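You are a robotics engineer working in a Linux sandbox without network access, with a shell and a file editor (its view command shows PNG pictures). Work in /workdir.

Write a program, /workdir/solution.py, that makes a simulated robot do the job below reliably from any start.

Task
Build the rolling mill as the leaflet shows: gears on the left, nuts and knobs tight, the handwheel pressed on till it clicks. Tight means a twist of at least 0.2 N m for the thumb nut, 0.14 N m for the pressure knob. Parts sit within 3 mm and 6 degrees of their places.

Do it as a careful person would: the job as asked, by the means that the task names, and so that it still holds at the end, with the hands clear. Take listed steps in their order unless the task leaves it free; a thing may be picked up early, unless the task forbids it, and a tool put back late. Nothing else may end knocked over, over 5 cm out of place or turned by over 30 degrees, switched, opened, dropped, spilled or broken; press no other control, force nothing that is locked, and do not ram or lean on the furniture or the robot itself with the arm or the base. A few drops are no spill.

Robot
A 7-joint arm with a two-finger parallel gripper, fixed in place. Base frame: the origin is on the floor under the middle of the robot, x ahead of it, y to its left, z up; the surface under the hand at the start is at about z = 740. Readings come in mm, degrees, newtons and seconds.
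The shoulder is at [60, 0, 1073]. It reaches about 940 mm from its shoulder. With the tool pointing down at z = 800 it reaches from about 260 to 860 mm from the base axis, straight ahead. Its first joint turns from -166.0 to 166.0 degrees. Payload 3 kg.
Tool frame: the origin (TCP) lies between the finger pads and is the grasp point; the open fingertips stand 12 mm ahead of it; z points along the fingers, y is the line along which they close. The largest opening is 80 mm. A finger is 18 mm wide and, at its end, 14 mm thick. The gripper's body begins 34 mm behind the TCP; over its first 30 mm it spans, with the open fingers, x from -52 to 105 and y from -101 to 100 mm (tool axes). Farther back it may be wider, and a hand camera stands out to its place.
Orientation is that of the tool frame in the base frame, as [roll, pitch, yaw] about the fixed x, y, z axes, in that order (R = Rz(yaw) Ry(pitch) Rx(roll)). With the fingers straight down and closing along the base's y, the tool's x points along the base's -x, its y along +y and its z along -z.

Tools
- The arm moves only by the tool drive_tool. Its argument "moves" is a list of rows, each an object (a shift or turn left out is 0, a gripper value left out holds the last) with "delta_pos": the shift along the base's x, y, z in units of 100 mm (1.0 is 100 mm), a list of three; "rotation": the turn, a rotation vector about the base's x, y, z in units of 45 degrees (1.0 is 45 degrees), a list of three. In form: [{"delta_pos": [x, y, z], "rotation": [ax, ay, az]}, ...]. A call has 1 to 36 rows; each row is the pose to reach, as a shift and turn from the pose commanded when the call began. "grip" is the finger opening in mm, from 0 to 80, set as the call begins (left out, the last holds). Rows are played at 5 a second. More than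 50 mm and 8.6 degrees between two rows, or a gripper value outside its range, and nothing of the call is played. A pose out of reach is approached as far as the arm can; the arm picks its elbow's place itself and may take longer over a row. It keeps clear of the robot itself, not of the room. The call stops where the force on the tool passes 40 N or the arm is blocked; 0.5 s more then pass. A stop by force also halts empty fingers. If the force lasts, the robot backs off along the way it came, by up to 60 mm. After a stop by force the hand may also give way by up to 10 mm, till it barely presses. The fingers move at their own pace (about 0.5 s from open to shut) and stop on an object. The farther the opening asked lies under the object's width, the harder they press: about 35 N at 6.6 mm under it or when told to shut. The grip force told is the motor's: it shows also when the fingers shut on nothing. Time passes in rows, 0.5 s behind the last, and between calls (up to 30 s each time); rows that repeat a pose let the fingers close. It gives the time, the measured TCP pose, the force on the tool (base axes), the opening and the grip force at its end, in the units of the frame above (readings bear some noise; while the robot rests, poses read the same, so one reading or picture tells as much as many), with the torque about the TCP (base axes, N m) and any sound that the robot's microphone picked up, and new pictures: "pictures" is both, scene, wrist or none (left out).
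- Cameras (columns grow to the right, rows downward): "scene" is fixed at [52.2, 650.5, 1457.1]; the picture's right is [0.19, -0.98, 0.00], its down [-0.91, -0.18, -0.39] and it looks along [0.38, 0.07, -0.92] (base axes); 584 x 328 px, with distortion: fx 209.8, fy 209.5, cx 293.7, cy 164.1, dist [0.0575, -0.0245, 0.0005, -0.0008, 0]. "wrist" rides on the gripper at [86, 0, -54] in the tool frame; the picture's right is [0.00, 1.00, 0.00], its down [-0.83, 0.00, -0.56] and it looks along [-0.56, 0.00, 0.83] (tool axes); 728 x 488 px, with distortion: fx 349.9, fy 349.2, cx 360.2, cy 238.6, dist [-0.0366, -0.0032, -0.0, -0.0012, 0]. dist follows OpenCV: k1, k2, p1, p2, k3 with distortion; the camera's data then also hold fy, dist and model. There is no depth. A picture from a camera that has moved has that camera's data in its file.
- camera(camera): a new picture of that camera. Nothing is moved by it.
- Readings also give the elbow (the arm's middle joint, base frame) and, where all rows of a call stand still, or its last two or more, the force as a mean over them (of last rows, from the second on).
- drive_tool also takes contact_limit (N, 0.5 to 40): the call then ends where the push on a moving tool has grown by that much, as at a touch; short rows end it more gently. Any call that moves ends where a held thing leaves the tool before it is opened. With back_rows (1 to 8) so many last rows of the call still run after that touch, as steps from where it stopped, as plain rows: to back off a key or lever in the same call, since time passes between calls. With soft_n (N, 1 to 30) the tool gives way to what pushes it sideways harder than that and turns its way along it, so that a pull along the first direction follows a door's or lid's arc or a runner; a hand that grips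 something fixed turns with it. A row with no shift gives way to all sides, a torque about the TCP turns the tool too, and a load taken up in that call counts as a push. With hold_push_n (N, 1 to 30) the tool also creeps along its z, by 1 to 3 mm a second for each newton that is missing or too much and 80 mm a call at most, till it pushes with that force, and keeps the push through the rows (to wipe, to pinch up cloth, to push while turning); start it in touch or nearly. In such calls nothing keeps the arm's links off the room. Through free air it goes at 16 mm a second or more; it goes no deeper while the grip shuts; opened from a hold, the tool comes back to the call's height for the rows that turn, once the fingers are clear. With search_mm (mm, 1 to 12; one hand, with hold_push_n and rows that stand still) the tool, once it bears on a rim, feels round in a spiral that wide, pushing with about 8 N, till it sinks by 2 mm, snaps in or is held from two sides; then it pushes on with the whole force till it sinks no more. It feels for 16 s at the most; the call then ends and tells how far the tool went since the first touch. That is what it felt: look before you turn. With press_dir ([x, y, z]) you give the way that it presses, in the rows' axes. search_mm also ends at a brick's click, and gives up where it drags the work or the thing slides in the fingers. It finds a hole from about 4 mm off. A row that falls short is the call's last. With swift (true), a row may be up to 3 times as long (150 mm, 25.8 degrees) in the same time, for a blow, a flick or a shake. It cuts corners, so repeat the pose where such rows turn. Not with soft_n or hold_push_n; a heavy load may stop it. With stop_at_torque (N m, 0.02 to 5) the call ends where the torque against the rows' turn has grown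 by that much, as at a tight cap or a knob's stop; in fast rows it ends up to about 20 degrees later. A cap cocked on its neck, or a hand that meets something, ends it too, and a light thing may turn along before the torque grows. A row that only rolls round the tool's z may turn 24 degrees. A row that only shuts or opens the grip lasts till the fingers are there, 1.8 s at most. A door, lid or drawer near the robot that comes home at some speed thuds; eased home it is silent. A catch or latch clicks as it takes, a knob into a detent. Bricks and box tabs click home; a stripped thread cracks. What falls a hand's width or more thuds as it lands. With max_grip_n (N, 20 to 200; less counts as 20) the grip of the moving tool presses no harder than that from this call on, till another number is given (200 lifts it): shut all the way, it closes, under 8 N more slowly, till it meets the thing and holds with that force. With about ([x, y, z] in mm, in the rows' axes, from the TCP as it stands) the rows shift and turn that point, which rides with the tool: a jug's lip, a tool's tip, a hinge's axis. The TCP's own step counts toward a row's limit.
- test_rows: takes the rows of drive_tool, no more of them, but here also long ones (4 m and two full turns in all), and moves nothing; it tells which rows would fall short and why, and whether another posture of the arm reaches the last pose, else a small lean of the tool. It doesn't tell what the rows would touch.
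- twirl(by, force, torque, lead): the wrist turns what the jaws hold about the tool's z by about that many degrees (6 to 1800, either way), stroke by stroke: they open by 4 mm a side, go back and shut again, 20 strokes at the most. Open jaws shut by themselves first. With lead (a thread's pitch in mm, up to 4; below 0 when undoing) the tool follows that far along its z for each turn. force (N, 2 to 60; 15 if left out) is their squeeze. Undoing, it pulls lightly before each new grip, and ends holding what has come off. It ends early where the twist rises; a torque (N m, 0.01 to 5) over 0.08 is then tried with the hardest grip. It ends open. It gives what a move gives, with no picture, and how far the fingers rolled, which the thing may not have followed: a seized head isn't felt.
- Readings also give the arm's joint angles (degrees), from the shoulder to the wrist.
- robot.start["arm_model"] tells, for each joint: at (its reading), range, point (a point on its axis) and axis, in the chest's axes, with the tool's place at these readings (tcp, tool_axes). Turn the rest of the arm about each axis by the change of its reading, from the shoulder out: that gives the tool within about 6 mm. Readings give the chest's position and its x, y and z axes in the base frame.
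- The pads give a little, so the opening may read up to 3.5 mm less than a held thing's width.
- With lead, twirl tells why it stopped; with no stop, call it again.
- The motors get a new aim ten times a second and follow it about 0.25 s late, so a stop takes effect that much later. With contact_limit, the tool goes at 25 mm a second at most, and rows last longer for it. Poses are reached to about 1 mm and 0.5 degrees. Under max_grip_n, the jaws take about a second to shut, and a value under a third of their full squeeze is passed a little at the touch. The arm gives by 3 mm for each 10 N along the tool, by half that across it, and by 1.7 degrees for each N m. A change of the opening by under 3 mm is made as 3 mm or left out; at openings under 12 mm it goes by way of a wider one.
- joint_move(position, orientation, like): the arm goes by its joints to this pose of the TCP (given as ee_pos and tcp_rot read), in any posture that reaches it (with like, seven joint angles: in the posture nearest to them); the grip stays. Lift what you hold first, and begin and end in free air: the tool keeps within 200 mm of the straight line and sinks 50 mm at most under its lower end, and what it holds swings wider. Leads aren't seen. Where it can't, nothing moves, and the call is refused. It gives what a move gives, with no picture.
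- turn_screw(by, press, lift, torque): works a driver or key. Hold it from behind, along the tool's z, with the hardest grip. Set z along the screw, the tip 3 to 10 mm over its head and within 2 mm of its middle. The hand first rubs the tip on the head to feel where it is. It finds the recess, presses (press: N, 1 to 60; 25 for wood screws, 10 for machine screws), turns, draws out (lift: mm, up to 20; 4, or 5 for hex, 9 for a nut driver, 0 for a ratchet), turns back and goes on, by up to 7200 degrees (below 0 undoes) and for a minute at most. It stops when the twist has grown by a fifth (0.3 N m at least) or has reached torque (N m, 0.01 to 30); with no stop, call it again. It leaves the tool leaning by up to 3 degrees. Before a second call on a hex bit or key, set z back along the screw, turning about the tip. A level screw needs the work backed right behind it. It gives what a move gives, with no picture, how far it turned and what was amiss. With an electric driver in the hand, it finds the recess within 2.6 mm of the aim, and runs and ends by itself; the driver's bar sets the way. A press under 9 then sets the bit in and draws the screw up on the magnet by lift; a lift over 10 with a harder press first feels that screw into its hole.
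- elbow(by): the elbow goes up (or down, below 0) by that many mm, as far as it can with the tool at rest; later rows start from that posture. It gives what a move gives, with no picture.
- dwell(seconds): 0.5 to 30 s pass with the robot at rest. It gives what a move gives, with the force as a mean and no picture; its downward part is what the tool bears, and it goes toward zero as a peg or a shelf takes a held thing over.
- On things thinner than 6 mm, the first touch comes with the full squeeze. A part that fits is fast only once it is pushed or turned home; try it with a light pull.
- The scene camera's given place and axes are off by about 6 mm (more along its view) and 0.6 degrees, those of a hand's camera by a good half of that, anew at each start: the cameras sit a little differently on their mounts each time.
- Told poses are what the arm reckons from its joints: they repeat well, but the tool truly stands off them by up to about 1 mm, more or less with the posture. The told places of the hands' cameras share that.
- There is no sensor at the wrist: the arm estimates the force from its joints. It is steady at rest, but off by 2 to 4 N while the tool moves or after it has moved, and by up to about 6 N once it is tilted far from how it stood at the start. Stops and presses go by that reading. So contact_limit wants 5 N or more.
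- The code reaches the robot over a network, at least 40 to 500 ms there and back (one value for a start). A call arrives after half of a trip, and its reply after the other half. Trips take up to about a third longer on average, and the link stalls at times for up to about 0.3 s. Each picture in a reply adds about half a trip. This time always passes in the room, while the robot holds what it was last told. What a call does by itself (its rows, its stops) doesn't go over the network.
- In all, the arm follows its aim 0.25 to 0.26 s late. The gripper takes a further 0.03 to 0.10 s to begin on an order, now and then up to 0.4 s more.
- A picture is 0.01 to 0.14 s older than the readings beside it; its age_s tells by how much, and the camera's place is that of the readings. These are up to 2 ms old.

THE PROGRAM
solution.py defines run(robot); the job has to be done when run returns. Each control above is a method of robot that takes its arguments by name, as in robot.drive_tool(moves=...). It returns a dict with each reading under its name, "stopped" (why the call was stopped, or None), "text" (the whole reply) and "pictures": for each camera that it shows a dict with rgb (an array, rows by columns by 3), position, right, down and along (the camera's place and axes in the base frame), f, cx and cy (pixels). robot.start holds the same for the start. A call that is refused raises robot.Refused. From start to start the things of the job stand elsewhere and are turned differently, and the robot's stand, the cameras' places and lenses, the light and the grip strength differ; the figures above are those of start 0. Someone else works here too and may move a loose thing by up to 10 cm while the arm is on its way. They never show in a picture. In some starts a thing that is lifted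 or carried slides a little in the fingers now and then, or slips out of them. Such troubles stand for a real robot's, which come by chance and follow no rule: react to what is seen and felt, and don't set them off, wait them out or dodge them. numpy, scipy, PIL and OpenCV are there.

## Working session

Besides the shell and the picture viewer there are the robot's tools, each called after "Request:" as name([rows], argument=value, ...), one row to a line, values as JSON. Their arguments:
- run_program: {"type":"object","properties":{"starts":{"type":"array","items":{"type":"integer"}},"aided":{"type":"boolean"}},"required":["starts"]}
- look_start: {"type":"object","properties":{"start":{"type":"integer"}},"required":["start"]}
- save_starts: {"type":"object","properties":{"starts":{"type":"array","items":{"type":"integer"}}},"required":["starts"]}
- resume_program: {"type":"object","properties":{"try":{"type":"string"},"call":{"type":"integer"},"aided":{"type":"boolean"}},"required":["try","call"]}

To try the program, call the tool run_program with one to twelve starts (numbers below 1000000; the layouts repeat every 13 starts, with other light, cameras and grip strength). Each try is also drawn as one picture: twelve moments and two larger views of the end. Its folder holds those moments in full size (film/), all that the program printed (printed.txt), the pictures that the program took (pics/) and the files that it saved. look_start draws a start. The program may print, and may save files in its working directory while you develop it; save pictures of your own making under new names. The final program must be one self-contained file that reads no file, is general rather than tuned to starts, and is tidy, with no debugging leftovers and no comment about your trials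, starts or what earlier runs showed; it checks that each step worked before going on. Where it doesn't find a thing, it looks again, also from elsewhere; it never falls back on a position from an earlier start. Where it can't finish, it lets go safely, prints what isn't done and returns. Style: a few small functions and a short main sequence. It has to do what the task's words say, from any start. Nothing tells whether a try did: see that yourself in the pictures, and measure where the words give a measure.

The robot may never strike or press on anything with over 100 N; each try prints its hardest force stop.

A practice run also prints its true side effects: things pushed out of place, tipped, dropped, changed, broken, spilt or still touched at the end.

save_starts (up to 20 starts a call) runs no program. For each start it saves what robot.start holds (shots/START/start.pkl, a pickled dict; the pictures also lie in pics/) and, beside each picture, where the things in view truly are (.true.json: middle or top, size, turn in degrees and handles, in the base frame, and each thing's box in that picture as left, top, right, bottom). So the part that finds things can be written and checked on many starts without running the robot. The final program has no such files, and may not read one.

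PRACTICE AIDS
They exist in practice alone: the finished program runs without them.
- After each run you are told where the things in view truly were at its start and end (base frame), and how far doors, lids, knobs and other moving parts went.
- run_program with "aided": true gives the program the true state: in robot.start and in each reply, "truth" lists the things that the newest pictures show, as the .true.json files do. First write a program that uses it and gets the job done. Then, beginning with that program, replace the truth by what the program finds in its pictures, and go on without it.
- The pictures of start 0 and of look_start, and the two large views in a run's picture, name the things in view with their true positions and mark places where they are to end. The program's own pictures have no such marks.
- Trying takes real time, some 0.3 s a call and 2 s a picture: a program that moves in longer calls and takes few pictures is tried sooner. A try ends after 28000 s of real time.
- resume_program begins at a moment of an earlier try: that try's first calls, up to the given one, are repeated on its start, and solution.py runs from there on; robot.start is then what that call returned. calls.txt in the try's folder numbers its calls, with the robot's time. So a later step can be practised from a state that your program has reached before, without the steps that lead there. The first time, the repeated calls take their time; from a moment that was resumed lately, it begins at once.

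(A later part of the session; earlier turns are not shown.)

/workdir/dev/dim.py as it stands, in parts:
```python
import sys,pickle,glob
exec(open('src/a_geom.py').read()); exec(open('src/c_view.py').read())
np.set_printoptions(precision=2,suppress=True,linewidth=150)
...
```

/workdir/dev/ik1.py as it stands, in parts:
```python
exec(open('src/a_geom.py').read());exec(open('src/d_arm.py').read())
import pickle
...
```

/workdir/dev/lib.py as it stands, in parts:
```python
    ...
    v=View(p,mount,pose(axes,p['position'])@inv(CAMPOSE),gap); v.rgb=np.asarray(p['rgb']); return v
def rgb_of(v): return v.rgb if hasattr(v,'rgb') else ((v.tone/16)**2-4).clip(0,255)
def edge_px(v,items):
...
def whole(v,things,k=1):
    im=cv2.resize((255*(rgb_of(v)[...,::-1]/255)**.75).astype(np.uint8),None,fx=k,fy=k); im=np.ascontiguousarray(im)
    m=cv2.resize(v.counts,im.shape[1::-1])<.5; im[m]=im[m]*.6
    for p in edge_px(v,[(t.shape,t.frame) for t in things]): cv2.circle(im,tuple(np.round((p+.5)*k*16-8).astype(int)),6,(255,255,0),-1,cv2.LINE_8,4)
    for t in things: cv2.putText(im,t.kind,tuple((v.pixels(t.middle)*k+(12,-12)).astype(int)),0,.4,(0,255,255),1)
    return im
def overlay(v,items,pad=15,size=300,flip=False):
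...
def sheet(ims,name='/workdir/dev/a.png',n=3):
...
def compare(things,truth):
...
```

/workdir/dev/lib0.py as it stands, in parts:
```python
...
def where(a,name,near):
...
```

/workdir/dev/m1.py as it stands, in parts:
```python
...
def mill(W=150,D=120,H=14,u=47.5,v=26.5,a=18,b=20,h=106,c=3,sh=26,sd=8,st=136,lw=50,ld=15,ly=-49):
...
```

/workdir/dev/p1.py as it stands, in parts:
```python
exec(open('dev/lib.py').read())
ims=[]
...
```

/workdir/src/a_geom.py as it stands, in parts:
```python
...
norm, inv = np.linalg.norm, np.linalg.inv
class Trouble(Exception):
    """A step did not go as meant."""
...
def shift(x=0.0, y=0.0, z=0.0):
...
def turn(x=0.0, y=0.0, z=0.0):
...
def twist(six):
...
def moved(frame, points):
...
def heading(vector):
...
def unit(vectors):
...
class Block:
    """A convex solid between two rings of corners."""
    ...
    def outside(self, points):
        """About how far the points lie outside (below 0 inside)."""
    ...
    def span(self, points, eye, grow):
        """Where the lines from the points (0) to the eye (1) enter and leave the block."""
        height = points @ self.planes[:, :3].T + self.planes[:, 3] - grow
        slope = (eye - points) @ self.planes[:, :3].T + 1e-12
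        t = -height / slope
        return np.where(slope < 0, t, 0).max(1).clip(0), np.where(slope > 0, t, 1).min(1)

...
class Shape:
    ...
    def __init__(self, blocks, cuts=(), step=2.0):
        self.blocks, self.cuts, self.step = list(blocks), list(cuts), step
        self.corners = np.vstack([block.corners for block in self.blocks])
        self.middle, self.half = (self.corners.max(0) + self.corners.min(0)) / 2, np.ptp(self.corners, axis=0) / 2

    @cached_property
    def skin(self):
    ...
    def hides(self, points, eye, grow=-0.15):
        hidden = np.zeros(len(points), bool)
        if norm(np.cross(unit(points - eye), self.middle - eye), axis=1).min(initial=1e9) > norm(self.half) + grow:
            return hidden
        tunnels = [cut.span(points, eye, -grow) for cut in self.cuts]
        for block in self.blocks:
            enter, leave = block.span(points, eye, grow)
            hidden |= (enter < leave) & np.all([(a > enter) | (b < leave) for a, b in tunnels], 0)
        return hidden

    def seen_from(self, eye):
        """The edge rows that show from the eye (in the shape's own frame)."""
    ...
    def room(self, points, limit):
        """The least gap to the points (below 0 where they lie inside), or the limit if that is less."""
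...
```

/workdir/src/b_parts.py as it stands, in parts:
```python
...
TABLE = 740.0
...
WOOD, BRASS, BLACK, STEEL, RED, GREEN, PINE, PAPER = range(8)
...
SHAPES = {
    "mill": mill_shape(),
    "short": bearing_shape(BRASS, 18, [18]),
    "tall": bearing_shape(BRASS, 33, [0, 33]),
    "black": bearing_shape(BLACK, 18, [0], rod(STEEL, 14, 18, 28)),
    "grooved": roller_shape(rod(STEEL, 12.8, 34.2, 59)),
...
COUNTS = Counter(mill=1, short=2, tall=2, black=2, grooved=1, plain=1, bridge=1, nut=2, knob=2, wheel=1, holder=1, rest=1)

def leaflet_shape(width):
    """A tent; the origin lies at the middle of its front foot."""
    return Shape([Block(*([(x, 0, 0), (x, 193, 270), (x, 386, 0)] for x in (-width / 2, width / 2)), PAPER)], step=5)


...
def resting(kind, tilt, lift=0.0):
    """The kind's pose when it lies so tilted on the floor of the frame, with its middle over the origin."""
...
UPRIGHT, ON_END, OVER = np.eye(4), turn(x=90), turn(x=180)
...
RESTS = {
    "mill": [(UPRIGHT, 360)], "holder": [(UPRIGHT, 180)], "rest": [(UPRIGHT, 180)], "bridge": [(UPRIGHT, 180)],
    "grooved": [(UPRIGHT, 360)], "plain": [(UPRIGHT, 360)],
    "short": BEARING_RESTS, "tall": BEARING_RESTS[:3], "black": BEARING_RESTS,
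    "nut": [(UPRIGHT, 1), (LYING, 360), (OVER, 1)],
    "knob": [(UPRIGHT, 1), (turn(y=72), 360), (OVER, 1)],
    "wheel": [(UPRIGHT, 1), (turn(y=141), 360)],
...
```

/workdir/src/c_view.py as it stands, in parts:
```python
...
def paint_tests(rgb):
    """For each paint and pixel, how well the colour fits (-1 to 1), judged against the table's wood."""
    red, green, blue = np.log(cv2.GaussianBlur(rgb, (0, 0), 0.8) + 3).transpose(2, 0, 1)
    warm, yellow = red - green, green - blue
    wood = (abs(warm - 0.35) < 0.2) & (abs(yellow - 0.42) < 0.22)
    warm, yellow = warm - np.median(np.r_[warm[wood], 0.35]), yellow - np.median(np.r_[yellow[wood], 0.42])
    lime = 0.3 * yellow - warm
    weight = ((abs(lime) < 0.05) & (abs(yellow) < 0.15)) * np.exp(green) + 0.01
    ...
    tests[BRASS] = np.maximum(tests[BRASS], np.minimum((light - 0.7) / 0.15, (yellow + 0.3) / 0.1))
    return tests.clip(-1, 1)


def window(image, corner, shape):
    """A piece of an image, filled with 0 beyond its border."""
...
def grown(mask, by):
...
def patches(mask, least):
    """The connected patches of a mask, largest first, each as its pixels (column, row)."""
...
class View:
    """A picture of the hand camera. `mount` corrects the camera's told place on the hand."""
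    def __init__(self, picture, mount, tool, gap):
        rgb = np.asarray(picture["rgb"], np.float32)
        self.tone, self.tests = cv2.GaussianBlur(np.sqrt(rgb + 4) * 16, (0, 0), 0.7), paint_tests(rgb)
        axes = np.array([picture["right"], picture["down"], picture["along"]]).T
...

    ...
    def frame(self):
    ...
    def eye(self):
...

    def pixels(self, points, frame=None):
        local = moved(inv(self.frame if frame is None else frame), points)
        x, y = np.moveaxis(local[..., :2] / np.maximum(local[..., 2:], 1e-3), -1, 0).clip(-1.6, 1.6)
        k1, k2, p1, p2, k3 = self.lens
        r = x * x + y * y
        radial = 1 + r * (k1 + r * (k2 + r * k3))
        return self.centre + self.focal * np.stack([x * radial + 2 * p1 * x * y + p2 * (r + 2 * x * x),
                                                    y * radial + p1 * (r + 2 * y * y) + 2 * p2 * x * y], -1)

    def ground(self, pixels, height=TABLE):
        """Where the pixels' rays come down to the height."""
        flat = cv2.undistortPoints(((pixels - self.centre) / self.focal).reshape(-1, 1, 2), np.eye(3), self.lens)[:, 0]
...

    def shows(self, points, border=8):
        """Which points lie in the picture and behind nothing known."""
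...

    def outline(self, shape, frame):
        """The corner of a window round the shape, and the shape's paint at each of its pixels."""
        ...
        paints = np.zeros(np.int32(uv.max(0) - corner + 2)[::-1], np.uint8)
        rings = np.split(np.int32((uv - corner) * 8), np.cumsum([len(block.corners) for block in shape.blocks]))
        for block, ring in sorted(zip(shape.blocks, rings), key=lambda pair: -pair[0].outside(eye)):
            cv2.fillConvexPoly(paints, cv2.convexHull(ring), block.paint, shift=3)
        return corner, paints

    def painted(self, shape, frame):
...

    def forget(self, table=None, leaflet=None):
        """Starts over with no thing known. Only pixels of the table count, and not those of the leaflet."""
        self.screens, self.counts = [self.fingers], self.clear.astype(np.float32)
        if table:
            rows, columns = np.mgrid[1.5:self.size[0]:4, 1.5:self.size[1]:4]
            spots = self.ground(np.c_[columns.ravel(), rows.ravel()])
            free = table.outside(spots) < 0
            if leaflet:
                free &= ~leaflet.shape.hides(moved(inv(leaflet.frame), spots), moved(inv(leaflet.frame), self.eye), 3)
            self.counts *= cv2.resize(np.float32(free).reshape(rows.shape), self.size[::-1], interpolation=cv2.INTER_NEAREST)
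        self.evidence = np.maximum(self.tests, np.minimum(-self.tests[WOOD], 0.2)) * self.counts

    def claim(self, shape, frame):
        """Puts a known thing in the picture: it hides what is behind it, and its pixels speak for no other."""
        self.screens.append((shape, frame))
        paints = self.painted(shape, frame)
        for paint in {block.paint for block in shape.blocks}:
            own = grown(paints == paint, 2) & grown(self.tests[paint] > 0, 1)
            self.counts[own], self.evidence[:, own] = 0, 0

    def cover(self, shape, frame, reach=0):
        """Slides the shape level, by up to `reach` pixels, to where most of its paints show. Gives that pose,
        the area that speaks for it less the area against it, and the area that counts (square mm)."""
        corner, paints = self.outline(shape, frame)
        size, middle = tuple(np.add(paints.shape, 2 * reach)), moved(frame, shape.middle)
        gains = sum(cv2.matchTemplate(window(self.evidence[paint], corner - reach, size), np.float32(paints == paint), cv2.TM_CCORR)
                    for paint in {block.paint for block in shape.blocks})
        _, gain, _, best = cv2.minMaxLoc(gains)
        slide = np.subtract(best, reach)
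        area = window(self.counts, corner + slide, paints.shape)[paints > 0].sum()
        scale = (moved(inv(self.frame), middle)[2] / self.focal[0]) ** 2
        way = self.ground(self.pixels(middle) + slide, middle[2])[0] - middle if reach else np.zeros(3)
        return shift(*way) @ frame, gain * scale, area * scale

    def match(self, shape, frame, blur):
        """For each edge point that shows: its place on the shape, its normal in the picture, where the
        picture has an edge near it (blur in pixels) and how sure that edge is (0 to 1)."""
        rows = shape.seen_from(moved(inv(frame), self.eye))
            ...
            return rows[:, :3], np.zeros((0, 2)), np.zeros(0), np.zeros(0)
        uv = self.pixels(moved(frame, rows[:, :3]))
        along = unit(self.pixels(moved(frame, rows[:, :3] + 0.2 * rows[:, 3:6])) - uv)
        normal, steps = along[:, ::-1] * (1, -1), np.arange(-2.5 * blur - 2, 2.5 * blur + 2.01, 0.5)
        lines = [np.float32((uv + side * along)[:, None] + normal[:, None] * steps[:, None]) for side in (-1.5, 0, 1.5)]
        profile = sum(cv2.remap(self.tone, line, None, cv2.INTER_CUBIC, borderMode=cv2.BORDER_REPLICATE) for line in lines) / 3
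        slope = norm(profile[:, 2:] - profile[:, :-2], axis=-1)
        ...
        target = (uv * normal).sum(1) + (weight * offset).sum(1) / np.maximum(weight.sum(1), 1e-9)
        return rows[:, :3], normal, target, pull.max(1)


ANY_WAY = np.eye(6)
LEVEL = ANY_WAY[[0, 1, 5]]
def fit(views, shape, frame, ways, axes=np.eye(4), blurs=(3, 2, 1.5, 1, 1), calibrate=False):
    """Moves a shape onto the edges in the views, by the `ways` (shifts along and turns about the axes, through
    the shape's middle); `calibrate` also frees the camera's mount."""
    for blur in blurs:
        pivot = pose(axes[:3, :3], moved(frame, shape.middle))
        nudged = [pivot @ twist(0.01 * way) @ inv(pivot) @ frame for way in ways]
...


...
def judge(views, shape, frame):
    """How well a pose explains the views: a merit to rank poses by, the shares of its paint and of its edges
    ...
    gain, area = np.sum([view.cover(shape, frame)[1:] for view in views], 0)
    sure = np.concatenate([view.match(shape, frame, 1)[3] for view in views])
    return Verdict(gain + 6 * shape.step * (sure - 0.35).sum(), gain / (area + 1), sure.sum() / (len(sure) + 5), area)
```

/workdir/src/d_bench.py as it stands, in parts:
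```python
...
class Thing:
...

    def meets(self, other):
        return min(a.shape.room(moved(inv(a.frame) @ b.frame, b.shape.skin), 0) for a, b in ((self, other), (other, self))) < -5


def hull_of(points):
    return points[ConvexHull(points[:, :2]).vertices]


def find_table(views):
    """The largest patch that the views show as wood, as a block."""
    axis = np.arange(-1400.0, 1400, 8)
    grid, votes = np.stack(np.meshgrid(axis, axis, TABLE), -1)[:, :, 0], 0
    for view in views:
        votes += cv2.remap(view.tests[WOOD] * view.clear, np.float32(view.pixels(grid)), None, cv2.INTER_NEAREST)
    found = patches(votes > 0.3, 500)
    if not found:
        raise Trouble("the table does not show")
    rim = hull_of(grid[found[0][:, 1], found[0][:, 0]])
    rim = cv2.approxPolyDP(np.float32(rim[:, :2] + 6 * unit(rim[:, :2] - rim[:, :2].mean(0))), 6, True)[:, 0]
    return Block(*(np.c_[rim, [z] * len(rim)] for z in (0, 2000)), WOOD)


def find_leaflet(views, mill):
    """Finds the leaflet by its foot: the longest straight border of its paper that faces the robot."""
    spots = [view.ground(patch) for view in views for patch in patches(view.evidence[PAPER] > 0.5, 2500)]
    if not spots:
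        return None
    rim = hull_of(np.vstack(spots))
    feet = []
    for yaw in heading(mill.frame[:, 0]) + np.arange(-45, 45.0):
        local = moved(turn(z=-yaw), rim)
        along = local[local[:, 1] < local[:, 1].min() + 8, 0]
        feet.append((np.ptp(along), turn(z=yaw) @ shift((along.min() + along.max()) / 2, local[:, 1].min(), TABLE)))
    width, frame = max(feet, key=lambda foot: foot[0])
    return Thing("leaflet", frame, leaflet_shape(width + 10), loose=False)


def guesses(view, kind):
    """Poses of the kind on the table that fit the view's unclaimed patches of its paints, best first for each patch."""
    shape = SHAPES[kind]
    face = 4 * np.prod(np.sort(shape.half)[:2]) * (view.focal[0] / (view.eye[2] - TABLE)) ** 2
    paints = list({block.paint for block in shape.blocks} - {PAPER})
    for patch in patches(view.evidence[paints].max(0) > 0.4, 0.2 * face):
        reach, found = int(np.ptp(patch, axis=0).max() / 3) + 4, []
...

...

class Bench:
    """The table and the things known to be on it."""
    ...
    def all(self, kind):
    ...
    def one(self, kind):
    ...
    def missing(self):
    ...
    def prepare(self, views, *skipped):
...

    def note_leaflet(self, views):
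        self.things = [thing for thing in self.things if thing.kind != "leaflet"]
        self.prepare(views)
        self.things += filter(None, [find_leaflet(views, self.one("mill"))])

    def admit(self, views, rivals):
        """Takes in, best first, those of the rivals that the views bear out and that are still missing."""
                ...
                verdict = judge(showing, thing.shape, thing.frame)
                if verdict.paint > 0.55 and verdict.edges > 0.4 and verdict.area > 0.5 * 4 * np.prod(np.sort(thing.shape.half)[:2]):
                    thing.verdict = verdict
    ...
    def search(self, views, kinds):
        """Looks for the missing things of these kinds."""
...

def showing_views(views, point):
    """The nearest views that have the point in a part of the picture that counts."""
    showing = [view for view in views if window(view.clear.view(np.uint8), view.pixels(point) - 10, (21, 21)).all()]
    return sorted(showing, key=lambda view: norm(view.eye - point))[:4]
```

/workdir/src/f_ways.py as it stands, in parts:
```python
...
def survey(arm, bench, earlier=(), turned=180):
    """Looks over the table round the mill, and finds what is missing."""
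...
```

```bash
cd /workdir; export OMP_NUM_THREADS=1; python3 - <<'E'
s=open('src/c_view.py').read()
s=s.replace('''how well the colour fits (-1 to 1), judged''','''how well the colour fits (0 to 200, 100 is the border), judged''')
s=s.replace("    return tests.clip(-1, 1)\n","    return np.uint8(100 + 100 * tests.clip(-1, 1))\n")
s=s.replace("self.tone, self.tests = cv2.GaussianBlur(np.sqrt(rgb + 4) * 16, (0, 0), 0.7), paint_tests(rgb)",
 "self.tone, self.tests = np.uint8(cv2.GaussianBlur(np.sqrt(rgb + 4) * 15.8, (0, 0), 0.7)), paint_tests(rgb)")
s=s.replace("profile = sum(cv2.remap(self.tone, line, None, cv2.INTER_CUBIC, borderMode=cv2.BORDER_REPLICATE) for line in lines) / 3",
 "profile = np.mean([cv2.remap(self.tone, line, None, cv2.INTER_CUBIC, None, cv2.BORDER_REPLICATE) for line in lines], 0)")
a=s.index('    def forget('); b=s.index('    def match(')
s=s[:a]+'''    def forget(self, table=None, leaflet=None):
        """Starts over with no thing known. Only pixels of the table count, and not those of the leaflet."""
        self.screens, self.counts = [self.fingers], np.uint8(self.clear)
        if table:
            rows, columns = np.mgrid[1.5:self.size[0]:4, 1.5:self.size[1]:4]
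            spots = self.ground(np.c_[columns.ravel(), rows.ravel()])
            free = table.outside(spots) < 0
            if leaflet:
                free &= ~leaflet.shape.hides(moved(inv(leaflet.frame), spots), moved(inv(leaflet.frame), self.eye), 3)
            self.counts &= cv2.resize(np.uint8(free).reshape(rows.shape), self.size[::-1], interpolation=cv2.INTER_NEAREST)

    def claim(self, shape, frame):
        """Puts a known thing in the picture: it hides what is behind it, and its pixels speak for no other."""
        self.screens.append((shape, frame))
        paints = self.painted(shape, frame)
        for paint in shape.paints if paints.any() else ():
            self.counts[grown(paints == paint, 2) & grown(self.tests[paint] > 100, 1)] = 0

    def unclaimed(self, paints):
        return (self.tests[list(paints)].max(0) > 140) & (self.counts > 0)

    def cover(self, shape, frame, reach=0):
        """Slides the shape level, by up to `reach` pixels, to where most of its paints show. Gives that pose,
        the area that speaks for it less the area against it, and the area that counts (square mm)."""
        corner, paints = self.outline(shape, frame)
        size, middle = tuple(np.add(paints.shape, 2 * reach)), moved(frame, shape.middle)
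        counts = window(self.counts, corner - reach, size)
        wood, *tests = (np.float32(window(self.tests[paint], corner - reach, size)) / 100 - 1 for paint in (WOOD, *shape.paints))
        gains = sum(cv2.matchTemplate(np.maximum(test, np.minimum(-wood, 0.2)) * counts, np.float32(paints == paint), cv2.TM_CCORR)
                    for paint, test in zip(shape.paints, tests))
        _, gain, _, best = cv2.minMaxLoc(gains)
        area = window(counts, best, paints.shape)[paints > 0].sum()
        scale = (moved(inv(self.frame), middle)[2] / self.focal[0]) ** 2
        way = self.ground(self.pixels(middle) + best - reach, middle[2])[0] - middle if reach else np.zeros(3)
        return shift(*way) @ frame, gain * scale, area * scale

'''+s[b:]
s=s.replace('''        for block, ring in sorted(zip(shape.blocks, rings), key=lambda pair: -pair[0].outside(eye)):
            cv2.fillConvexPoly(paints, cv2.convexHull(ring), block.paint, shift=3)''','''        for block, ring in sorted(zip(shape.blocks, rings), key=lambda pair: -pair[0].outside(eye)):
            ring = ring - 5 * unit(ring - ring.mean(0))  # the fill runs over by half a pixel
            cv2.fillConvexPoly(paints, cv2.convexHull(np.int32(ring + 0.5)), block.paint, shift=3)''')
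s=s.replace("np.split(np.int32((uv - corner) * 8),","np.split((uv - corner) * 8,")
open('src/c_view.py','w').write(s)
s=open('src/a_geom.py').read()
s=s.replace('''np.ptp(self.corners, axis=0) / 2
''','''np.ptp(self.corners, axis=0) / 2
        self.paints, self.face = {block.paint for block in self.blocks}, 4 * np.sort(self.half)[:2].prod()
''')
open('src/a_geom.py','w').write(s)
s=open('src/d_bench.py').read()
s=s.replace("votes += cv2.remap(view.tests[WOOD] * view.clear,","votes += cv2.remap(np.float32(view.tests[WOOD] / 100 - 1) * view.clear,")
s=s.replace("view.evidence[PAPER] > 0.5","view.unclaimed([PAPER])")
s=s.replace('''    face = 4 * np.prod(np.sort(shape.half)[:2]) * (view.focal[0] / (view.eye[2] - TABLE)) ** 2
    paints = list({block.paint for block in shape.blocks} - {PAPER})
    for patch in patches(view.evidence[paints].max(0) > 0.4, 0.2 * face):''','''    least = 0.2 * shape.face * (view.focal[0] / (view.eye[2] - TABLE)) ** 2
    for patch in patches(view.unclaimed(shape.paints - {PAPER}), least):''')
s=s.replace("0.5 * 4 * np.prod(np.sort(thing.shape.half)[:2])","0.5 * thing.shape.face")
open('src/d_bench.py','w').write(s)
s=open('dev/lib.py').read()
s=s.replace("((v.tone/16)**2-4)","((v.tone/15.8)**2-4)").replace("cv2.resize(v.counts,im.shape[1::-1])<.5","cv2.resize(v.counts,im.shape[1::-1])==0")
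s+='''
def load_survey(f):
    LOG,mount,things,start=pickle.load(open(f,'rb')); vs=[]
    for p,tool,gap,tr in LOG: v=View(p,mount,tool,gap); vs.append(v)
    truth=list({(t['name'],tuple(t['centre'])):t for *_,tr in LOG for t in tr if t['name']!='leaflet'}.values())
    return vs,truth,[fr for k,fr,_ in things if k=='mill'][0],start
'''
open('dev/lib.py','w').write(s)
E
cat > dev/p2.py <<'E'
exec(open('dev/lib.py').read())
ims=[]
for s in map(int,sys.argv[1:]):
    vs,truth,M,start=load_survey(sorted(glob.glob(f'runs/*_start{s}/survey.pkl'))[-1]); t0=time.time()
    b=Bench(); b.table=find_table(vs); mill=Thing('mill',M,SHAPES['mill'],False); b.things=[mill]; b.note_leaflet(vs); L=b.one('leaflet')
    b.search(vs[8:]+vs[:8],COUNTS); t3=time.time()
    print(s,f'{t3-t0:.1f}s leaf',L and ((inv(mill.frame)@L.frame)[:2,3].round(),int(L.shape.half[0]*2),round(heading((inv(mill.frame)@L.frame)[:,0]))),b.missing(),compare(b.things,truth),flush=True)
    ims+=[whole(v,b.things,.65) for v in vs[4:]]
    pickle.dump((b.table.low,[(t.kind,t.frame,t.shape.half) for t in b.things],start),open(f'dev/bench{s}.pkl','wb'))
sheet(ims[:10],n=4)
E
python3 dev/p2.py 17
```

```text
17 65.0s leaf (array([69., 78.]), 599, 25) ['black', 'grooved', 'plain', 'bridge', 'rest'] ['MISSING black[469. 662. 754.]', 'MISSING grooved[172. 747. 764.]', 'MISSING plain[220. 804. 764.]', 'MISSING bridge[542. 558. 756.]', 'MISSING knob[579. 367. 770.]', 'MISSING rest[196. 776. 746.]', 'EXTRA knob[132. 767. 752.]']
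```

View /workdir/dev/a.png

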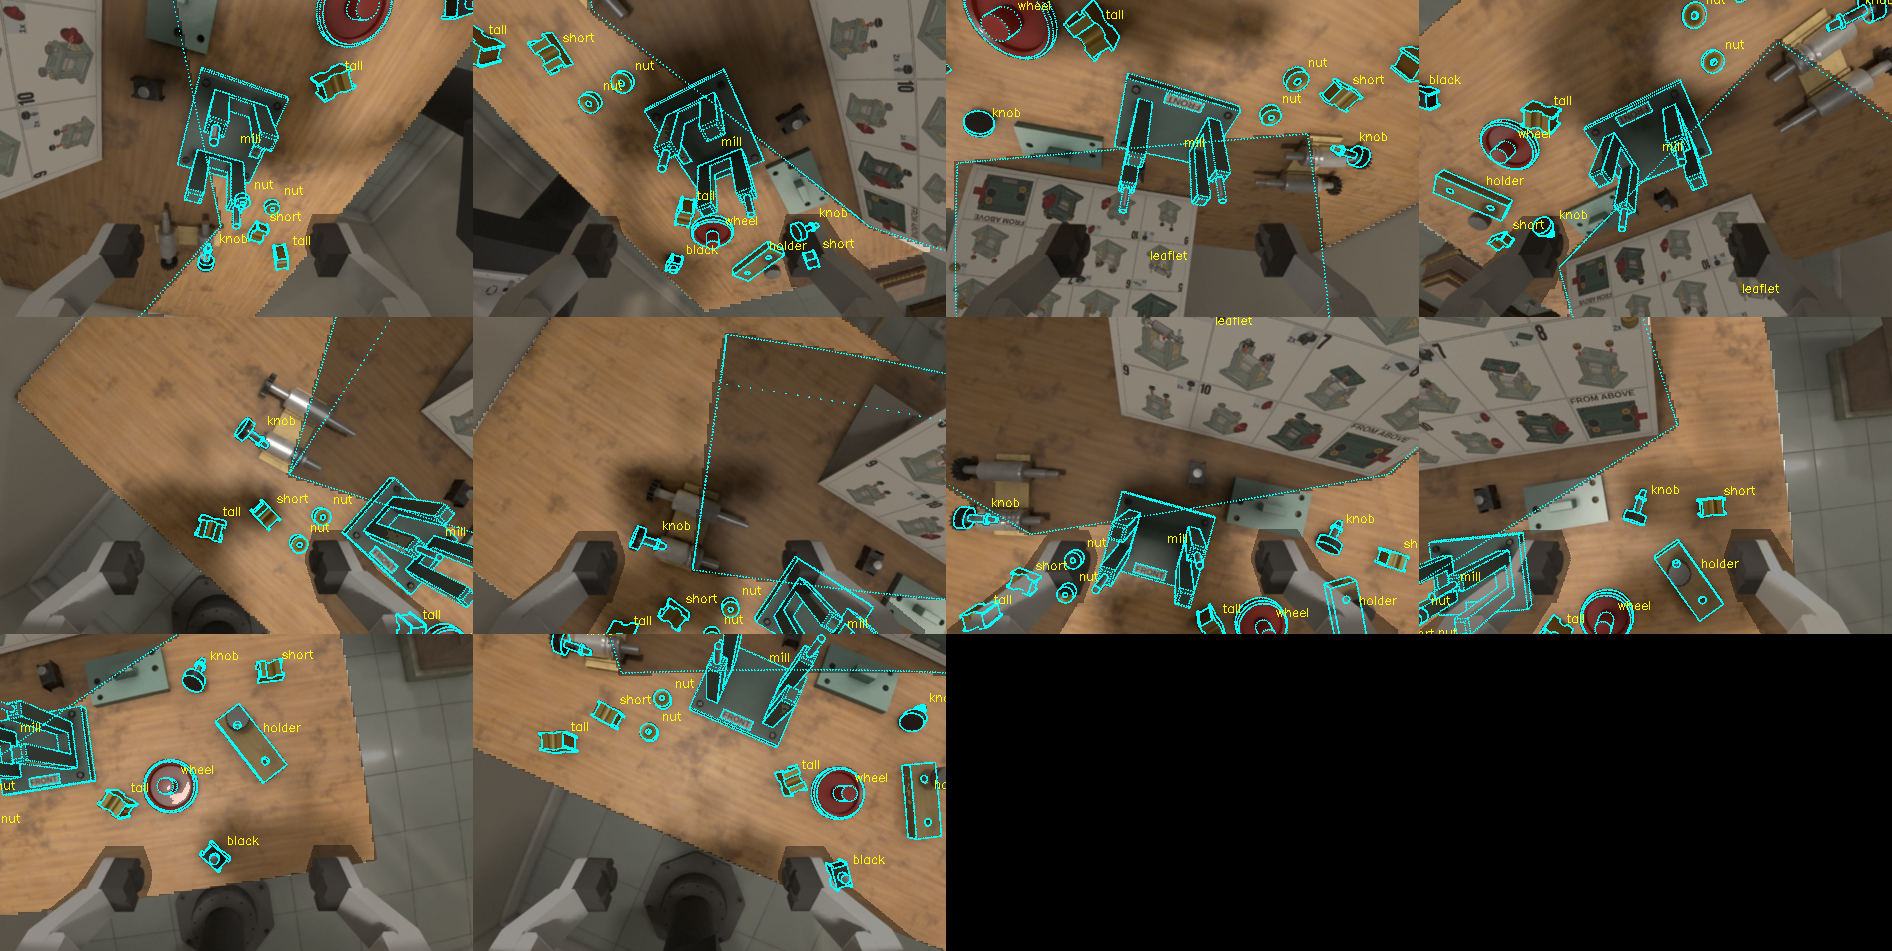

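```bash
cd /workdir; export OMP_NUM_THREADS=1; python3 - <<'E'
s=open('src/d_bench.py').read()
a=s.index('    def meets('); b=s.index('def guesses(')
s=s[:a]+'''    def meets(self, other):
        return any(a.shape.room(moved(inv(a.frame), b.middle[None]), 4) < 4 for a, b in ((self, other), (other, self)))


def floor_plan(views, test):
    """The outline of the largest patch at the table's height that passes a test of how often it looks
    like wood and like paper; None if there is none."""
    axis = np.arange(-1300.0, 1300, 5)
    grid, votes = np.stack(np.meshgrid(axis, axis, TABLE), -1)[:, :, 0], 0
    for view in views:
        marks = np.dstack([view.tests[WOOD] > 130, grown(view.tests[PAPER] > 130, 1), view.clear]) & view.clear[..., None]
        votes += cv2.remap(np.uint8(marks), np.float32(view.pixels(grid)), None, cv2.INTER_NEAREST)
    found = patches(test(*(votes[..., i] / (votes[..., 2] + 0.1) for i in (0, 1)), grid), 400)
    if found:
        spots = grid[found[0][:, 1], found[0][:, 0]]
        return spots[ConvexHull(spots[:, :2]).vertices]
    return None


def find_table(views):
    rim = floor_plan(views, lambda wood, paper, grid: wood > 0.55)
    if rim is None:
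        raise Trouble("the table does not show")
    rim = cv2.approxPolyDP(np.float32(rim[:, :2]), 5, True)[:, 0]
    return Block(*(np.c_[rim, [z] * len(rim)] for z in (0, 2000)), WOOD)


def find_leaflet(views, table, mill):
    """Finds the leaflet by its foot: the longest straight border of its paper on the side of the mill."""
    rim = floor_plan(views, lambda wood, paper, grid: (paper > 0.4) & (wood < 0.15) & (table.outside(grid) < -15))
    if rim is None:
        return None
    feet = []
    for yaw in heading(mill.frame[:, 0]) + np.arange(-45, 45.0):
        local = moved(turn(z=-yaw), rim)
        depth = local[:, 1] - local[:, 1].min()
        along = local[depth < 14, 0]
        foot = turn(z=yaw) @ shift((along.min() + along.max()) / 2, local[:, 1].min(), TABLE)
        feet.append((np.ptp(along) - 4 * depth[depth < 14].max(), np.ptp(along), foot))
    _, width, foot = max(feet, key=lambda each: each[0])
    return Thing("leaflet", foot, leaflet_shape(width + 12), loose=False)


'''+s[b:]
a=s.index('    def note_leaflet('); b=s.index('    def admit(')
s=s[:a]+'''    def note_leaflet(self, views):
        others = [thing for thing in self.things if thing.kind != "leaflet"]
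        self.things = others + list(filter(None, [find_leaflet(views, self.table, self.one("mill"))]))

'''+s[b:]
s=s.replace('''        for view in views:
            rivals = []
            for kind in [kind for kind in self.missing() if kind in kinds]:''','''        for group, view in itertools.product(LARGEST_FIRST, views):
            rivals = []
            for kind in [kind for kind in group if kind in kinds and kind in self.missing()]:''')
open('src/d_bench.py','w').write(s)
s=open('src/b_parts.py').read()
s=s.replace('''

def leaflet_shape''','''LARGEST_FIRST = [["mill"], ["bridge", "wheel", "grooved", "plain"], ["holder", "rest"], ["short", "tall", "black", "nut", "knob"]]


def leaflet_shape''')
open('src/b_parts.py','w').write(s)
E
(python3 dev/p2.py 15 17 18 19 > dev/o1.txt 2>&1 & python3 dev/p2.py 20 21 22 > dev/o2.txt 2>&1; wait); cat dev/o1.txt dev/o2.txt | cut -c1-700
```

```text
15 32.1s leaf (array([ 34., 213.]), 423, -5) [] []
17 31.6s leaf (array([104., 184.]), 418, 3) [] []
18 25.3s leaf (array([ -1., 208.]), 422, 0) [] ['BAD nut d1.1 t176/0 p0.65 e0.65', 'BAD nut d1.1 t174/0 p0.71 e0.64']
19 36.8s leaf (array([ -9., 211.]), 425, -1) [] ['plain d2.2 t3/90 p0.73 e0.46', 'BAD nut d0.8 t178/0 p0.62 e0.65']
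20 34.1s leaf (array([-25., 217.]), 433, -3) [] ['BAD short d1.0 t180/0 p0.74 e0.53', 'BAD black d6.8 t6/0 p0.70 e0.61', 'nut d1.9 t0/0 p0.63 e0.58']
21 28.5s leaf (array([-92., 224.]), 426, 0) [] ['MISSING bridge[687. -59. 756.]', 'EXTRA bridge[706. -57. 756.]']
22 34.7s leaf (array([-53., 217.]), 427, -2) ['tall'] ['MISSING short[446. 419. 749.]', 'MISSING tall[478. 342. 756.]', 'BAD knob d9.9 t71/96 p0.58 e0.40', 'MISSING nut[440. 210. 747.]', 'EXTRA short[475. 333. 758.]', 'EXTRA nut[444. 414. 748.]']
```

```bash
cd /workdir; export OMP_NUM_THREADS=1; python3 -m cProfile -s tottime dev/p2.py 22 | head -24 | cut -c1-150; cp dev/a.png dev/b.png; cat > dev/t1.py <<'E'
exec(open('dev/lib.py').read())
ims=[]
for s in (18,19):
    vs,truth,M,start=load_survey(f'runs/025_start{s}/survey.pkl')
    t=[t for t in truth if 'nut' in t['name']][0]; c=np.array(t['centre']); sv=showing_views(vs,c); sh=SHAPES['nut']
    for tilt in (UPRIGHT,OVER):
        f=fit(sv,sh,shift(c[0],c[1],740)@resting('nut',tilt),LEVEL); g=fit(sv,sh,f,ANY_WAY); print(np.array(judge(sv,sh,f)),np.array(judge(sv,sh,g)),moved(g,sh.middle))
        ims+=[overlay(v,[(sh,f)],pad=6,size=220) for v in sv]
sheet(ims,n=8)
E
python3 dev/t1.py
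```

```text
22 45.0s leaf (array([-53., 217.]), 427, -2) ['tall'] ['MISSING short[446. 419. 749.]', 'MISSING tall[478. 342. 756.]', 'BAD knob d9.9 t71/96 p0.58 e0
         31003857 function calls (30985951 primitive calls) in 46.552 seconds

   Ordered by: internal time

   ncalls  tottime  percall  cumtime  percall filename:lineno(function)
   969950    7.636    0.000    7.636    0.000 {method 'reduce' of 'numpy.ufunc' objects}
   130006    4.180    0.000    8.757    0.000 a_geom.py:81(span)
     9807    3.669    0.000   34.104    0.003 c_view.py:141(match)
    29449    3.254    0.000    3.254    0.000 {remap}
     8025    3.012    0.000    3.012    0.000 {matchTemplate}
    81799    2.750    0.000    5.512    0.000 c_view.py:67(pixels)
   399868    1.644    0.000    1.712    0.000 a_geom.py:40(moved)
   324091    1.380    0.000    3.154    0.000 _linalg.py:557(inv)
   852748    1.369    0.000    2.152    0.000 numeric.py:1420(normalize_axis_tuple)
   114776    1.351    0.000    4.412    0.000 numeric.py:1556(cross)
   415321    1.316    0.000    3.757    0.000 _linalg.py:2623(norm)
   114750    1.228    0.000   18.089    0.000 a_geom.py:149(hides)
   426311    0.955    0.000    3.509    0.000 numeric.py:1482(moveaxis)
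     9807    0.871    0.000   17.198    0.002 c_view.py:82(shows)
   172007    0.633    0.000    2.120    0.000 a_geom.py:52(unit)
   221649    0.433    0.000    0.433    0.000 _methods.py:98(_clip)
    26536    0.428    0.000    0.428    0.000 {warpAffine}
    47088    0.413    0.000    0.576    0.000 _index_tricks_impl.py:344(__getitem__)
[3435.32    0.71    0.68 2504.12] [3670.53    0.69    0.73 2500.52] [ 68.79 551.36 745.69]
[3594.92    0.66    0.65 2468.98] [3664.96    0.66    0.65 2478.1 ] [ 68.67 551.42 747.92]
[3336.86    0.66    0.68 2583.87] [3517.36    0.64    0.71 2590.03] [ 24.48 580.39 745.91]
[3509.23    0.62    0.64 2536.79] [3583.34    0.62    0.65 2543.16] [ 24.36 580.27 747.64]
```

View /workdir/dev/a.png

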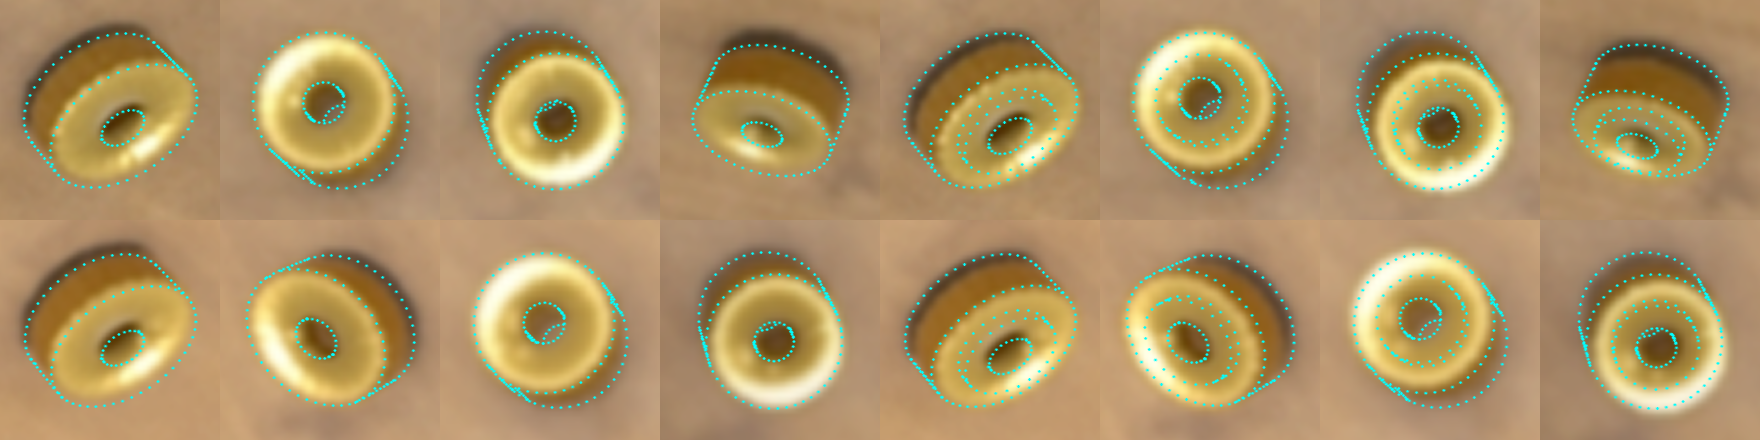

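View /workdir/dev/b.png

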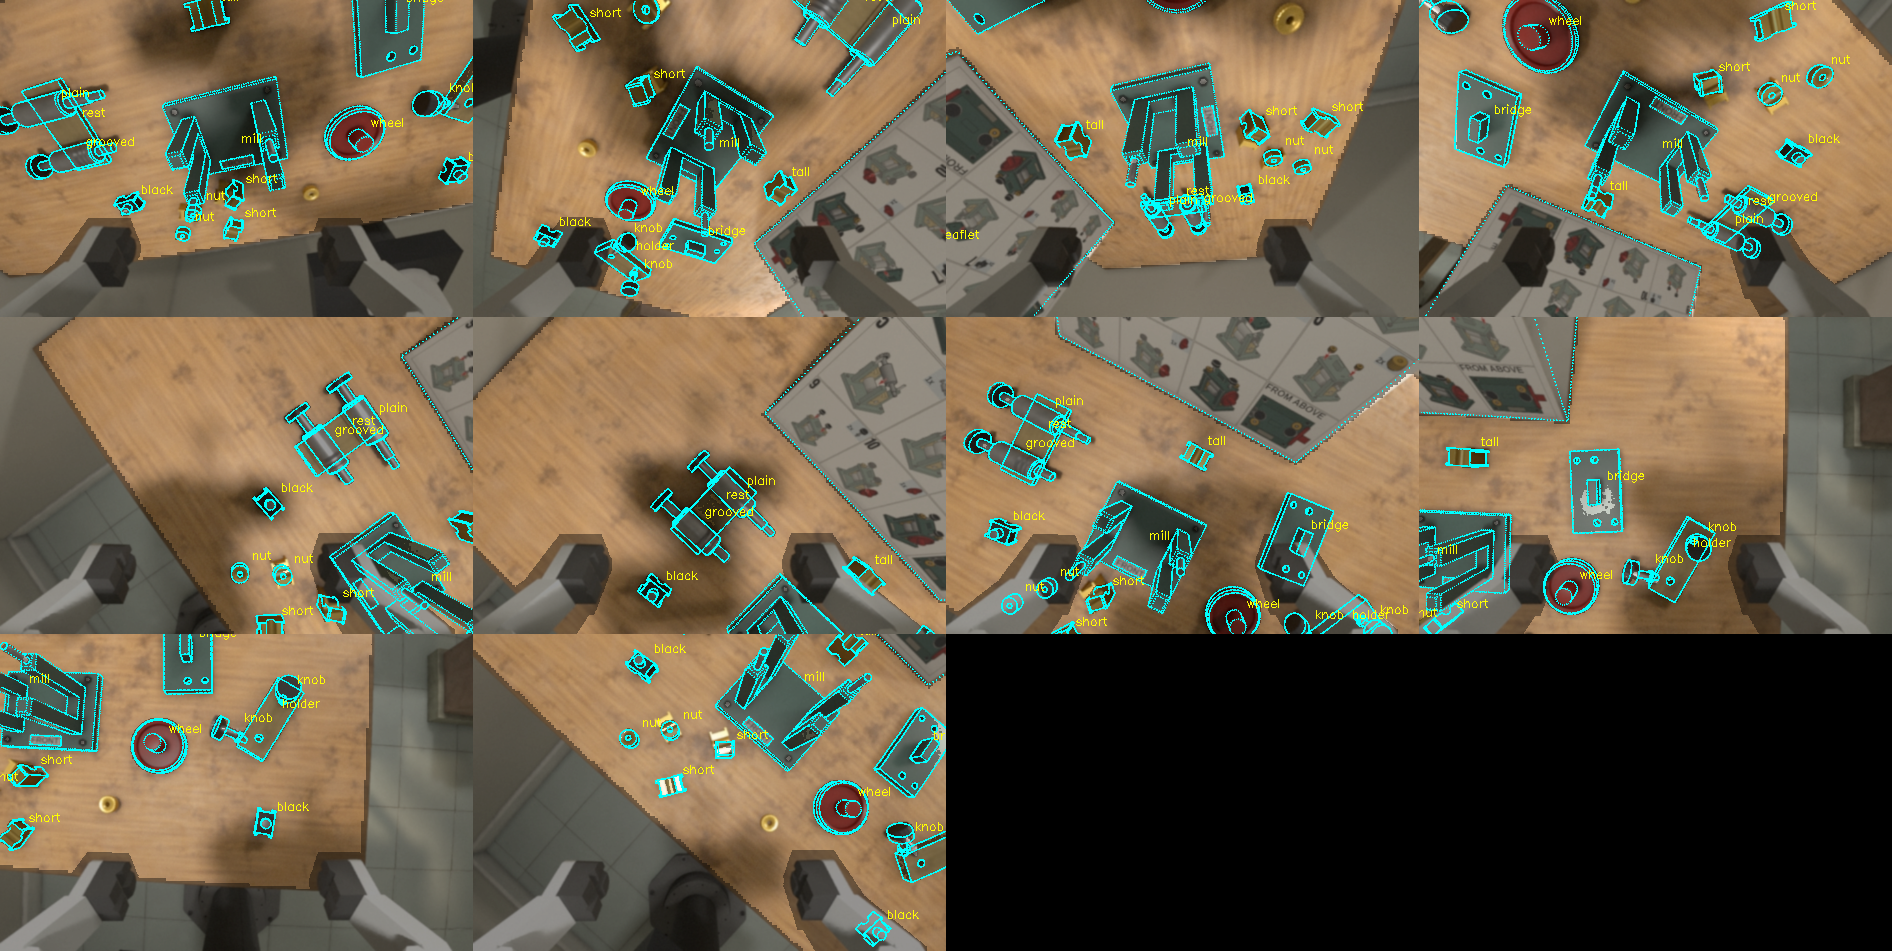

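```bash
cd /workdir; export OMP_NUM_THREADS=1; python3 - <<'E'
s=open('src/c_view.py').read()
a=s.index('    def pixels('); b=s.index('    def ground(')
s=s[:a]+'''    def pixels(self, points, frame=None):
        frame = self.frame if frame is None else frame
        local = (points - frame[:3, 3]) @ frame[:3, :3]
        x, y = (np.clip(local[..., i] / np.maximum(local[..., 2], 1e-3), -1.6, 1.6) for i in (0, 1))
        k1, k2, p1, p2, k3 = self.lens
        r = x * x + y * y
        radial = 1 + r * (k1 + r * (k2 + r * k3))
        return self.centre + self.focal * np.stack([x * radial + 2 * p1 * x * y + p2 * (r + 2 * x * x),
                                                    y * radial + p1 * (r + 2 * y * y) + 2 * p2 * x * y], -1)

'''+s[b:]
a=s.index('    def shows('); b=s.index('    def outline(')
s=s[:a]+'''    def marks(self, shape, frame):
        """The shape's edge rows that lie in the picture and behind nothing known."""
        rows = shape.seen_from(moved(inv(frame), self.eye))
        points = moved(frame, rows[:, :3])
        uv = self.pixels(points)
        shown = np.all((uv > 8) & (uv < np.array(self.size[::-1]) - 8), -1)
        for screen, local, low, high in self.screens:
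            near = shown & np.all((uv > low) & (uv < high), -1)
            if near.any():
                shown[near] = ~screen.hides(moved(local, points[near]), moved(local, self.eye), 0.3)
        return rows[shown]

'''+s[b:]
s=s.replace('''        self.screens, self.counts = [self.fingers], np.uint8(self.clear)
''','''        self.screens, self.counts = [], np.uint8(self.clear)
        self.claim(*self.fingers)
''')
s=s.replace('''        self.screens.append((shape, frame))
        paints = self.painted(shape, frame)
        for paint in shape.paints if paints.any() else ():
            self.counts[grown(paints == paint, 2) & grown(self.tests[paint] > 100, 1)] = 0
''','''        corner, paints = self.outline(shape, frame)
        self.screens.append((shape, inv(frame), corner - 2, corner + paints.shape[::-1] + 2))
        corner, paints = corner - 3, np.pad(paints, 3)
        own = [grown(paints == paint, 2) & grown(window(self.tests[paint], corner, paints.shape) > 100, 1) for paint in shape.paints]
        self.counts &= 1 - window(np.uint8(np.any(own, 0)), -corner, self.size)
''')
a=s.index('    def match('); b=s.index('        uv = self.pixels(moved(frame, rows[:, :3]))\n        along')
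s=s[:a]+'''    def match(self, rows, frame, blur):
        """For each edge row: its normal in the picture, where along that the picture has an edge
        (blur in pixels), and how sure that edge is (0 to 1)."""
        if len(rows) == 0:
            return np.zeros((0, 2)), np.zeros(0), np.zeros(0)
'''+s[b:]
s=s.replace("return rows[:, :3], normal, target, pull.max(1)","return normal, target, pull.max(1)")
s=s.replace('''    for blur in blurs:
        pivot''','''    for count, blur in enumerate(blurs):
        if count % 3 == 0:
            marks = [view.marks(shape, frame) for view in views]
        pivot''')
s=s.replace('''        for view in views:
            points, normal, target, sure = view.match(shape, frame, blur)
            cases = [(each, view.frame) for each in [frame] + nudged]
            cases += [(frame, view.frame @ twist(0.01 * way)) for way in ANY_WAY if calibrate]
            across = np.array([(view.pixels(moved(each, points), camera) * normal).sum(1) for each, camera in cases])
''','''        for view, seen in zip(views, marks):
            normal, target, sure = view.match(seen, frame, blur)
            cases = [frame, *nudged, *(view.frame @ twist(-0.01 * way) @ inv(view.frame) @ frame for way in ANY_WAY if calibrate)]
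            across = (view.pixels(np.array([moved(each, seen[:, :3]) for each in cases])) * normal).sum(-1)
''')
s=s.replace("view.match(shape, frame, 1)[3]","view.match(view.marks(shape, frame), frame, 1)[2]")
s=s.replace('''    def pixels(self, points, frame=None):
        frame = self.frame if frame is None else frame
        local = (points - frame[:3, 3]) @ frame[:3, :3]''','''    def pixels(self, points):
        local = (points - self.eye) @ self.frame[:3, :3]''')
open('src/c_view.py','w').write(s)

s=open('src/a_geom.py').read()
s=s.replace('''        hidden = np.zeros(len(points), bool)
        if norm(np.cross(unit(points - eye), self.middle - eye), axis=1).min(initial=1e9) > norm(self.half) + grow:
            return hidden
''','''        hidden = np.zeros(len(points), bool)
''')
s=s.replace('''        height = points @ self.planes[:, :3].T + self.planes[:, 3] - grow
        slope = (eye - points) @ self.planes[:, :3].T + 1e-12
        t = -height / slope
        return np.where(slope < 0, t, 0).max(1).clip(0), np.where(slope > 0, t, 1).min(1)''','''        slope = self.planes[:, :3] @ (eye - points).T + 1e-12
        t = (grow - self.planes[:, 3:] - self.planes[:, :3] @ points.T) / slope
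        return np.where(slope < 0, t, 0).max(0, initial=0), np.where(slope > 0, t, 1).min(0, initial=1)''')
open('src/a_geom.py','w').write(s)

s=open('src/b_parts.py').read()
a=s.index('LARGEST_FIRST'); b=s.index('\n',a)
s=s[:a]+'''LOOKALIKES = [(["mill"], [GREEN]), (["bridge"], [GREEN]), (["wheel"], [RED]), (["grooved", "plain"], [STEEL, BLACK]),
              (["holder", "rest"], [PINE]), (["short", "tall", "nut"], [BRASS]), (["black", "knob"], [STEEL, BLACK])]'''+s[b:]
s=s.replace('"knob": [(UPRIGHT, 1), (turn(y=72), 360), (OVER, 1)]','"knob": [(UPRIGHT, 1), (turn(y=72), 360), (turn(y=95), 360), (OVER, 1)]')
open('src/b_parts.py','w').write(s)

s=open('src/d_bench.py').read()
a=s.index('def guesses('); b=s.index('class Bench')
s=s[:a]+'''def showing_views(views, point):
    """The nearest views in which the point lies well inside the picture and off the fingers."""
    showing = [view for view in views if window(np.uint8(view.clear), view.pixels(point) - 12, (25, 25)).all()]
    return sorted(showing, key=lambda view: norm(view.eye - point))[:4]


def guesses(view, kind, patch):
    """For each way that the kind can lie, the poses that cover the patch best, with how likely that way is."""
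    shape, reach = SHAPES[kind], int(np.ptp(patch, axis=0).max() / 3) + 4
    for rank, (tilt, period) in enumerate(RESTS[kind]):
        rest = resting(kind, tilt, 5 * (kind in ("grooved", "plain")))
        spot = view.ground(patch.mean(0), TABLE + moved(rest, shape.middle)[2])[0]
        tries = [view.cover(shape, shift(*spot[:2], TABLE) @ turn(z=yaw) @ rest, reach) for yaw in range(0, period, 15)]
        for frame, gain, area in sorted(tries, key=lambda each: -each[1])[:3]:
            if gain > 0.35 * area > 0:
                yield Thing(kind, frame, shape), 1 if rank <= (kind == "knob") else 0.88


def refit(views, thing, freely=True):
    """Fits a thing level, and then freely if that is clearly better; gives the verdict."""
    thing.frame = fit(views, thing.shape, thing.frame, LEVEL)
    verdict = judge(views, thing.shape, thing.frame)
    if freely and len(views) > 1:
        frame = fit(views, thing.shape, thing.frame, ANY_WAY)
        better = judge(views, thing.shape, frame)
        if better.merit > 1.08 * abs(verdict.merit):
            thing.frame, verdict = frame, better
    return verdict


def borne_out(thing, verdict):
    return verdict.paint > 0.5 and verdict.edges > 0.42 and verdict.area > 0.5 * thing.shape.face


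def explain(views, rivals):
    """The one of the rival guesses that the views bear out best, or None."""
    views = showing_views(views, np.median([thing.middle for thing, _ in rivals], 0)) if rivals else []
    if not views:
        return None
    rivals.sort(key=lambda rival: -rival[1] * sum(view.cover(rival[0].shape, rival[0].frame, 3)[1] for view in views))
    fitted = sorted(((refit(views, thing, False).merit * odds, odds, thing) for thing, odds in rivals[:8]), key=lambda each: -each[0])
    verdict, _, thing = max(((refit(views, thing), odds, thing) for _, odds, thing in fitted[:3]), key=lambda each: each[0].merit * each[1])
    thing.verdict = verdict
    return thing if borne_out(thing, verdict) else None


'''+s[b:]
a=s.index('    def admit(')
s=s[:a]+'''    def search(self, views, wanted=tuple(COUNTS)):
        """Looks for those of the wanted kinds that are missing: the large ones first, and first in patches that show whole."""
        self.prepare(views)
        for (kinds, paints), whole, view in itertools.product(LOOKALIKES, (True, False), views):
            if not set(kinds) & set(wanted) & set(self.missing()):
                continue
            least = 0.25 * min(SHAPES[kind].face for kind in kinds) * (view.focal[0] / (view.eye[2] - TABLE)) ** 2
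            border = grown(np.pad(~view.clear[1:-1, 1:-1], 1, constant_values=True), 3)
            for patch in patches(view.unclaimed(paints), least):
                if border[patch[:, 1], patch[:, 0]].any() != whole:
                    thing = explain(views, [guess for kind in kinds for guess in guesses(view, kind, patch)])
                    if thing and not any(thing.meets(other) for other in self.things):
                        self.things.append(thing)
                        for each in views:
                            each.claim(thing.shape, thing.frame)
'''
open('src/d_bench.py','w').write(s)
E
(python3 dev/p2.py 15 17 18 19 > dev/o1.txt 2>&1 & python3 dev/p2.py 20 21 22 > dev/o2.txt 2>&1; wait); cat dev/o1.txt dev/o2.txt | cut -c1-700
```

```text
15 10.0s leaf (array([ 34., 213.]), 423, -5) [] []
17 12.9s leaf (array([104., 184.]), 418, 3) [] []
18 12.9s leaf (array([ -1., 208.]), 422, 0) ['tall'] ['MISSING tall[289. 330. 756.]', 'EXTRA short[290. 330. 749.]']
19 21.0s leaf (array([ -9., 211.]), 425, -1) ['plain'] ['MISSING plain[111. 807. 764.]', 'nut d0.9 t0/0 p0.65 e0.68', 'EXTRA grooved[104. 817. 762.]']
20 11.4s leaf (array([-25., 217.]), 433, -3) [] ['short d1.8 t0/0 p0.76 e0.50', 'BAD black d6.7 t6/0 p0.70 e0.61', 'BAD nut d6.1 t0/0 p0.58 e0.48']
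21 10.5s leaf (array([-92., 224.]), 426, 0) [] []
22 13.2s leaf (array([-53., 217.]), 427, -2) [] ['short d0.6 t0/0 p0.57 e0.73']
```

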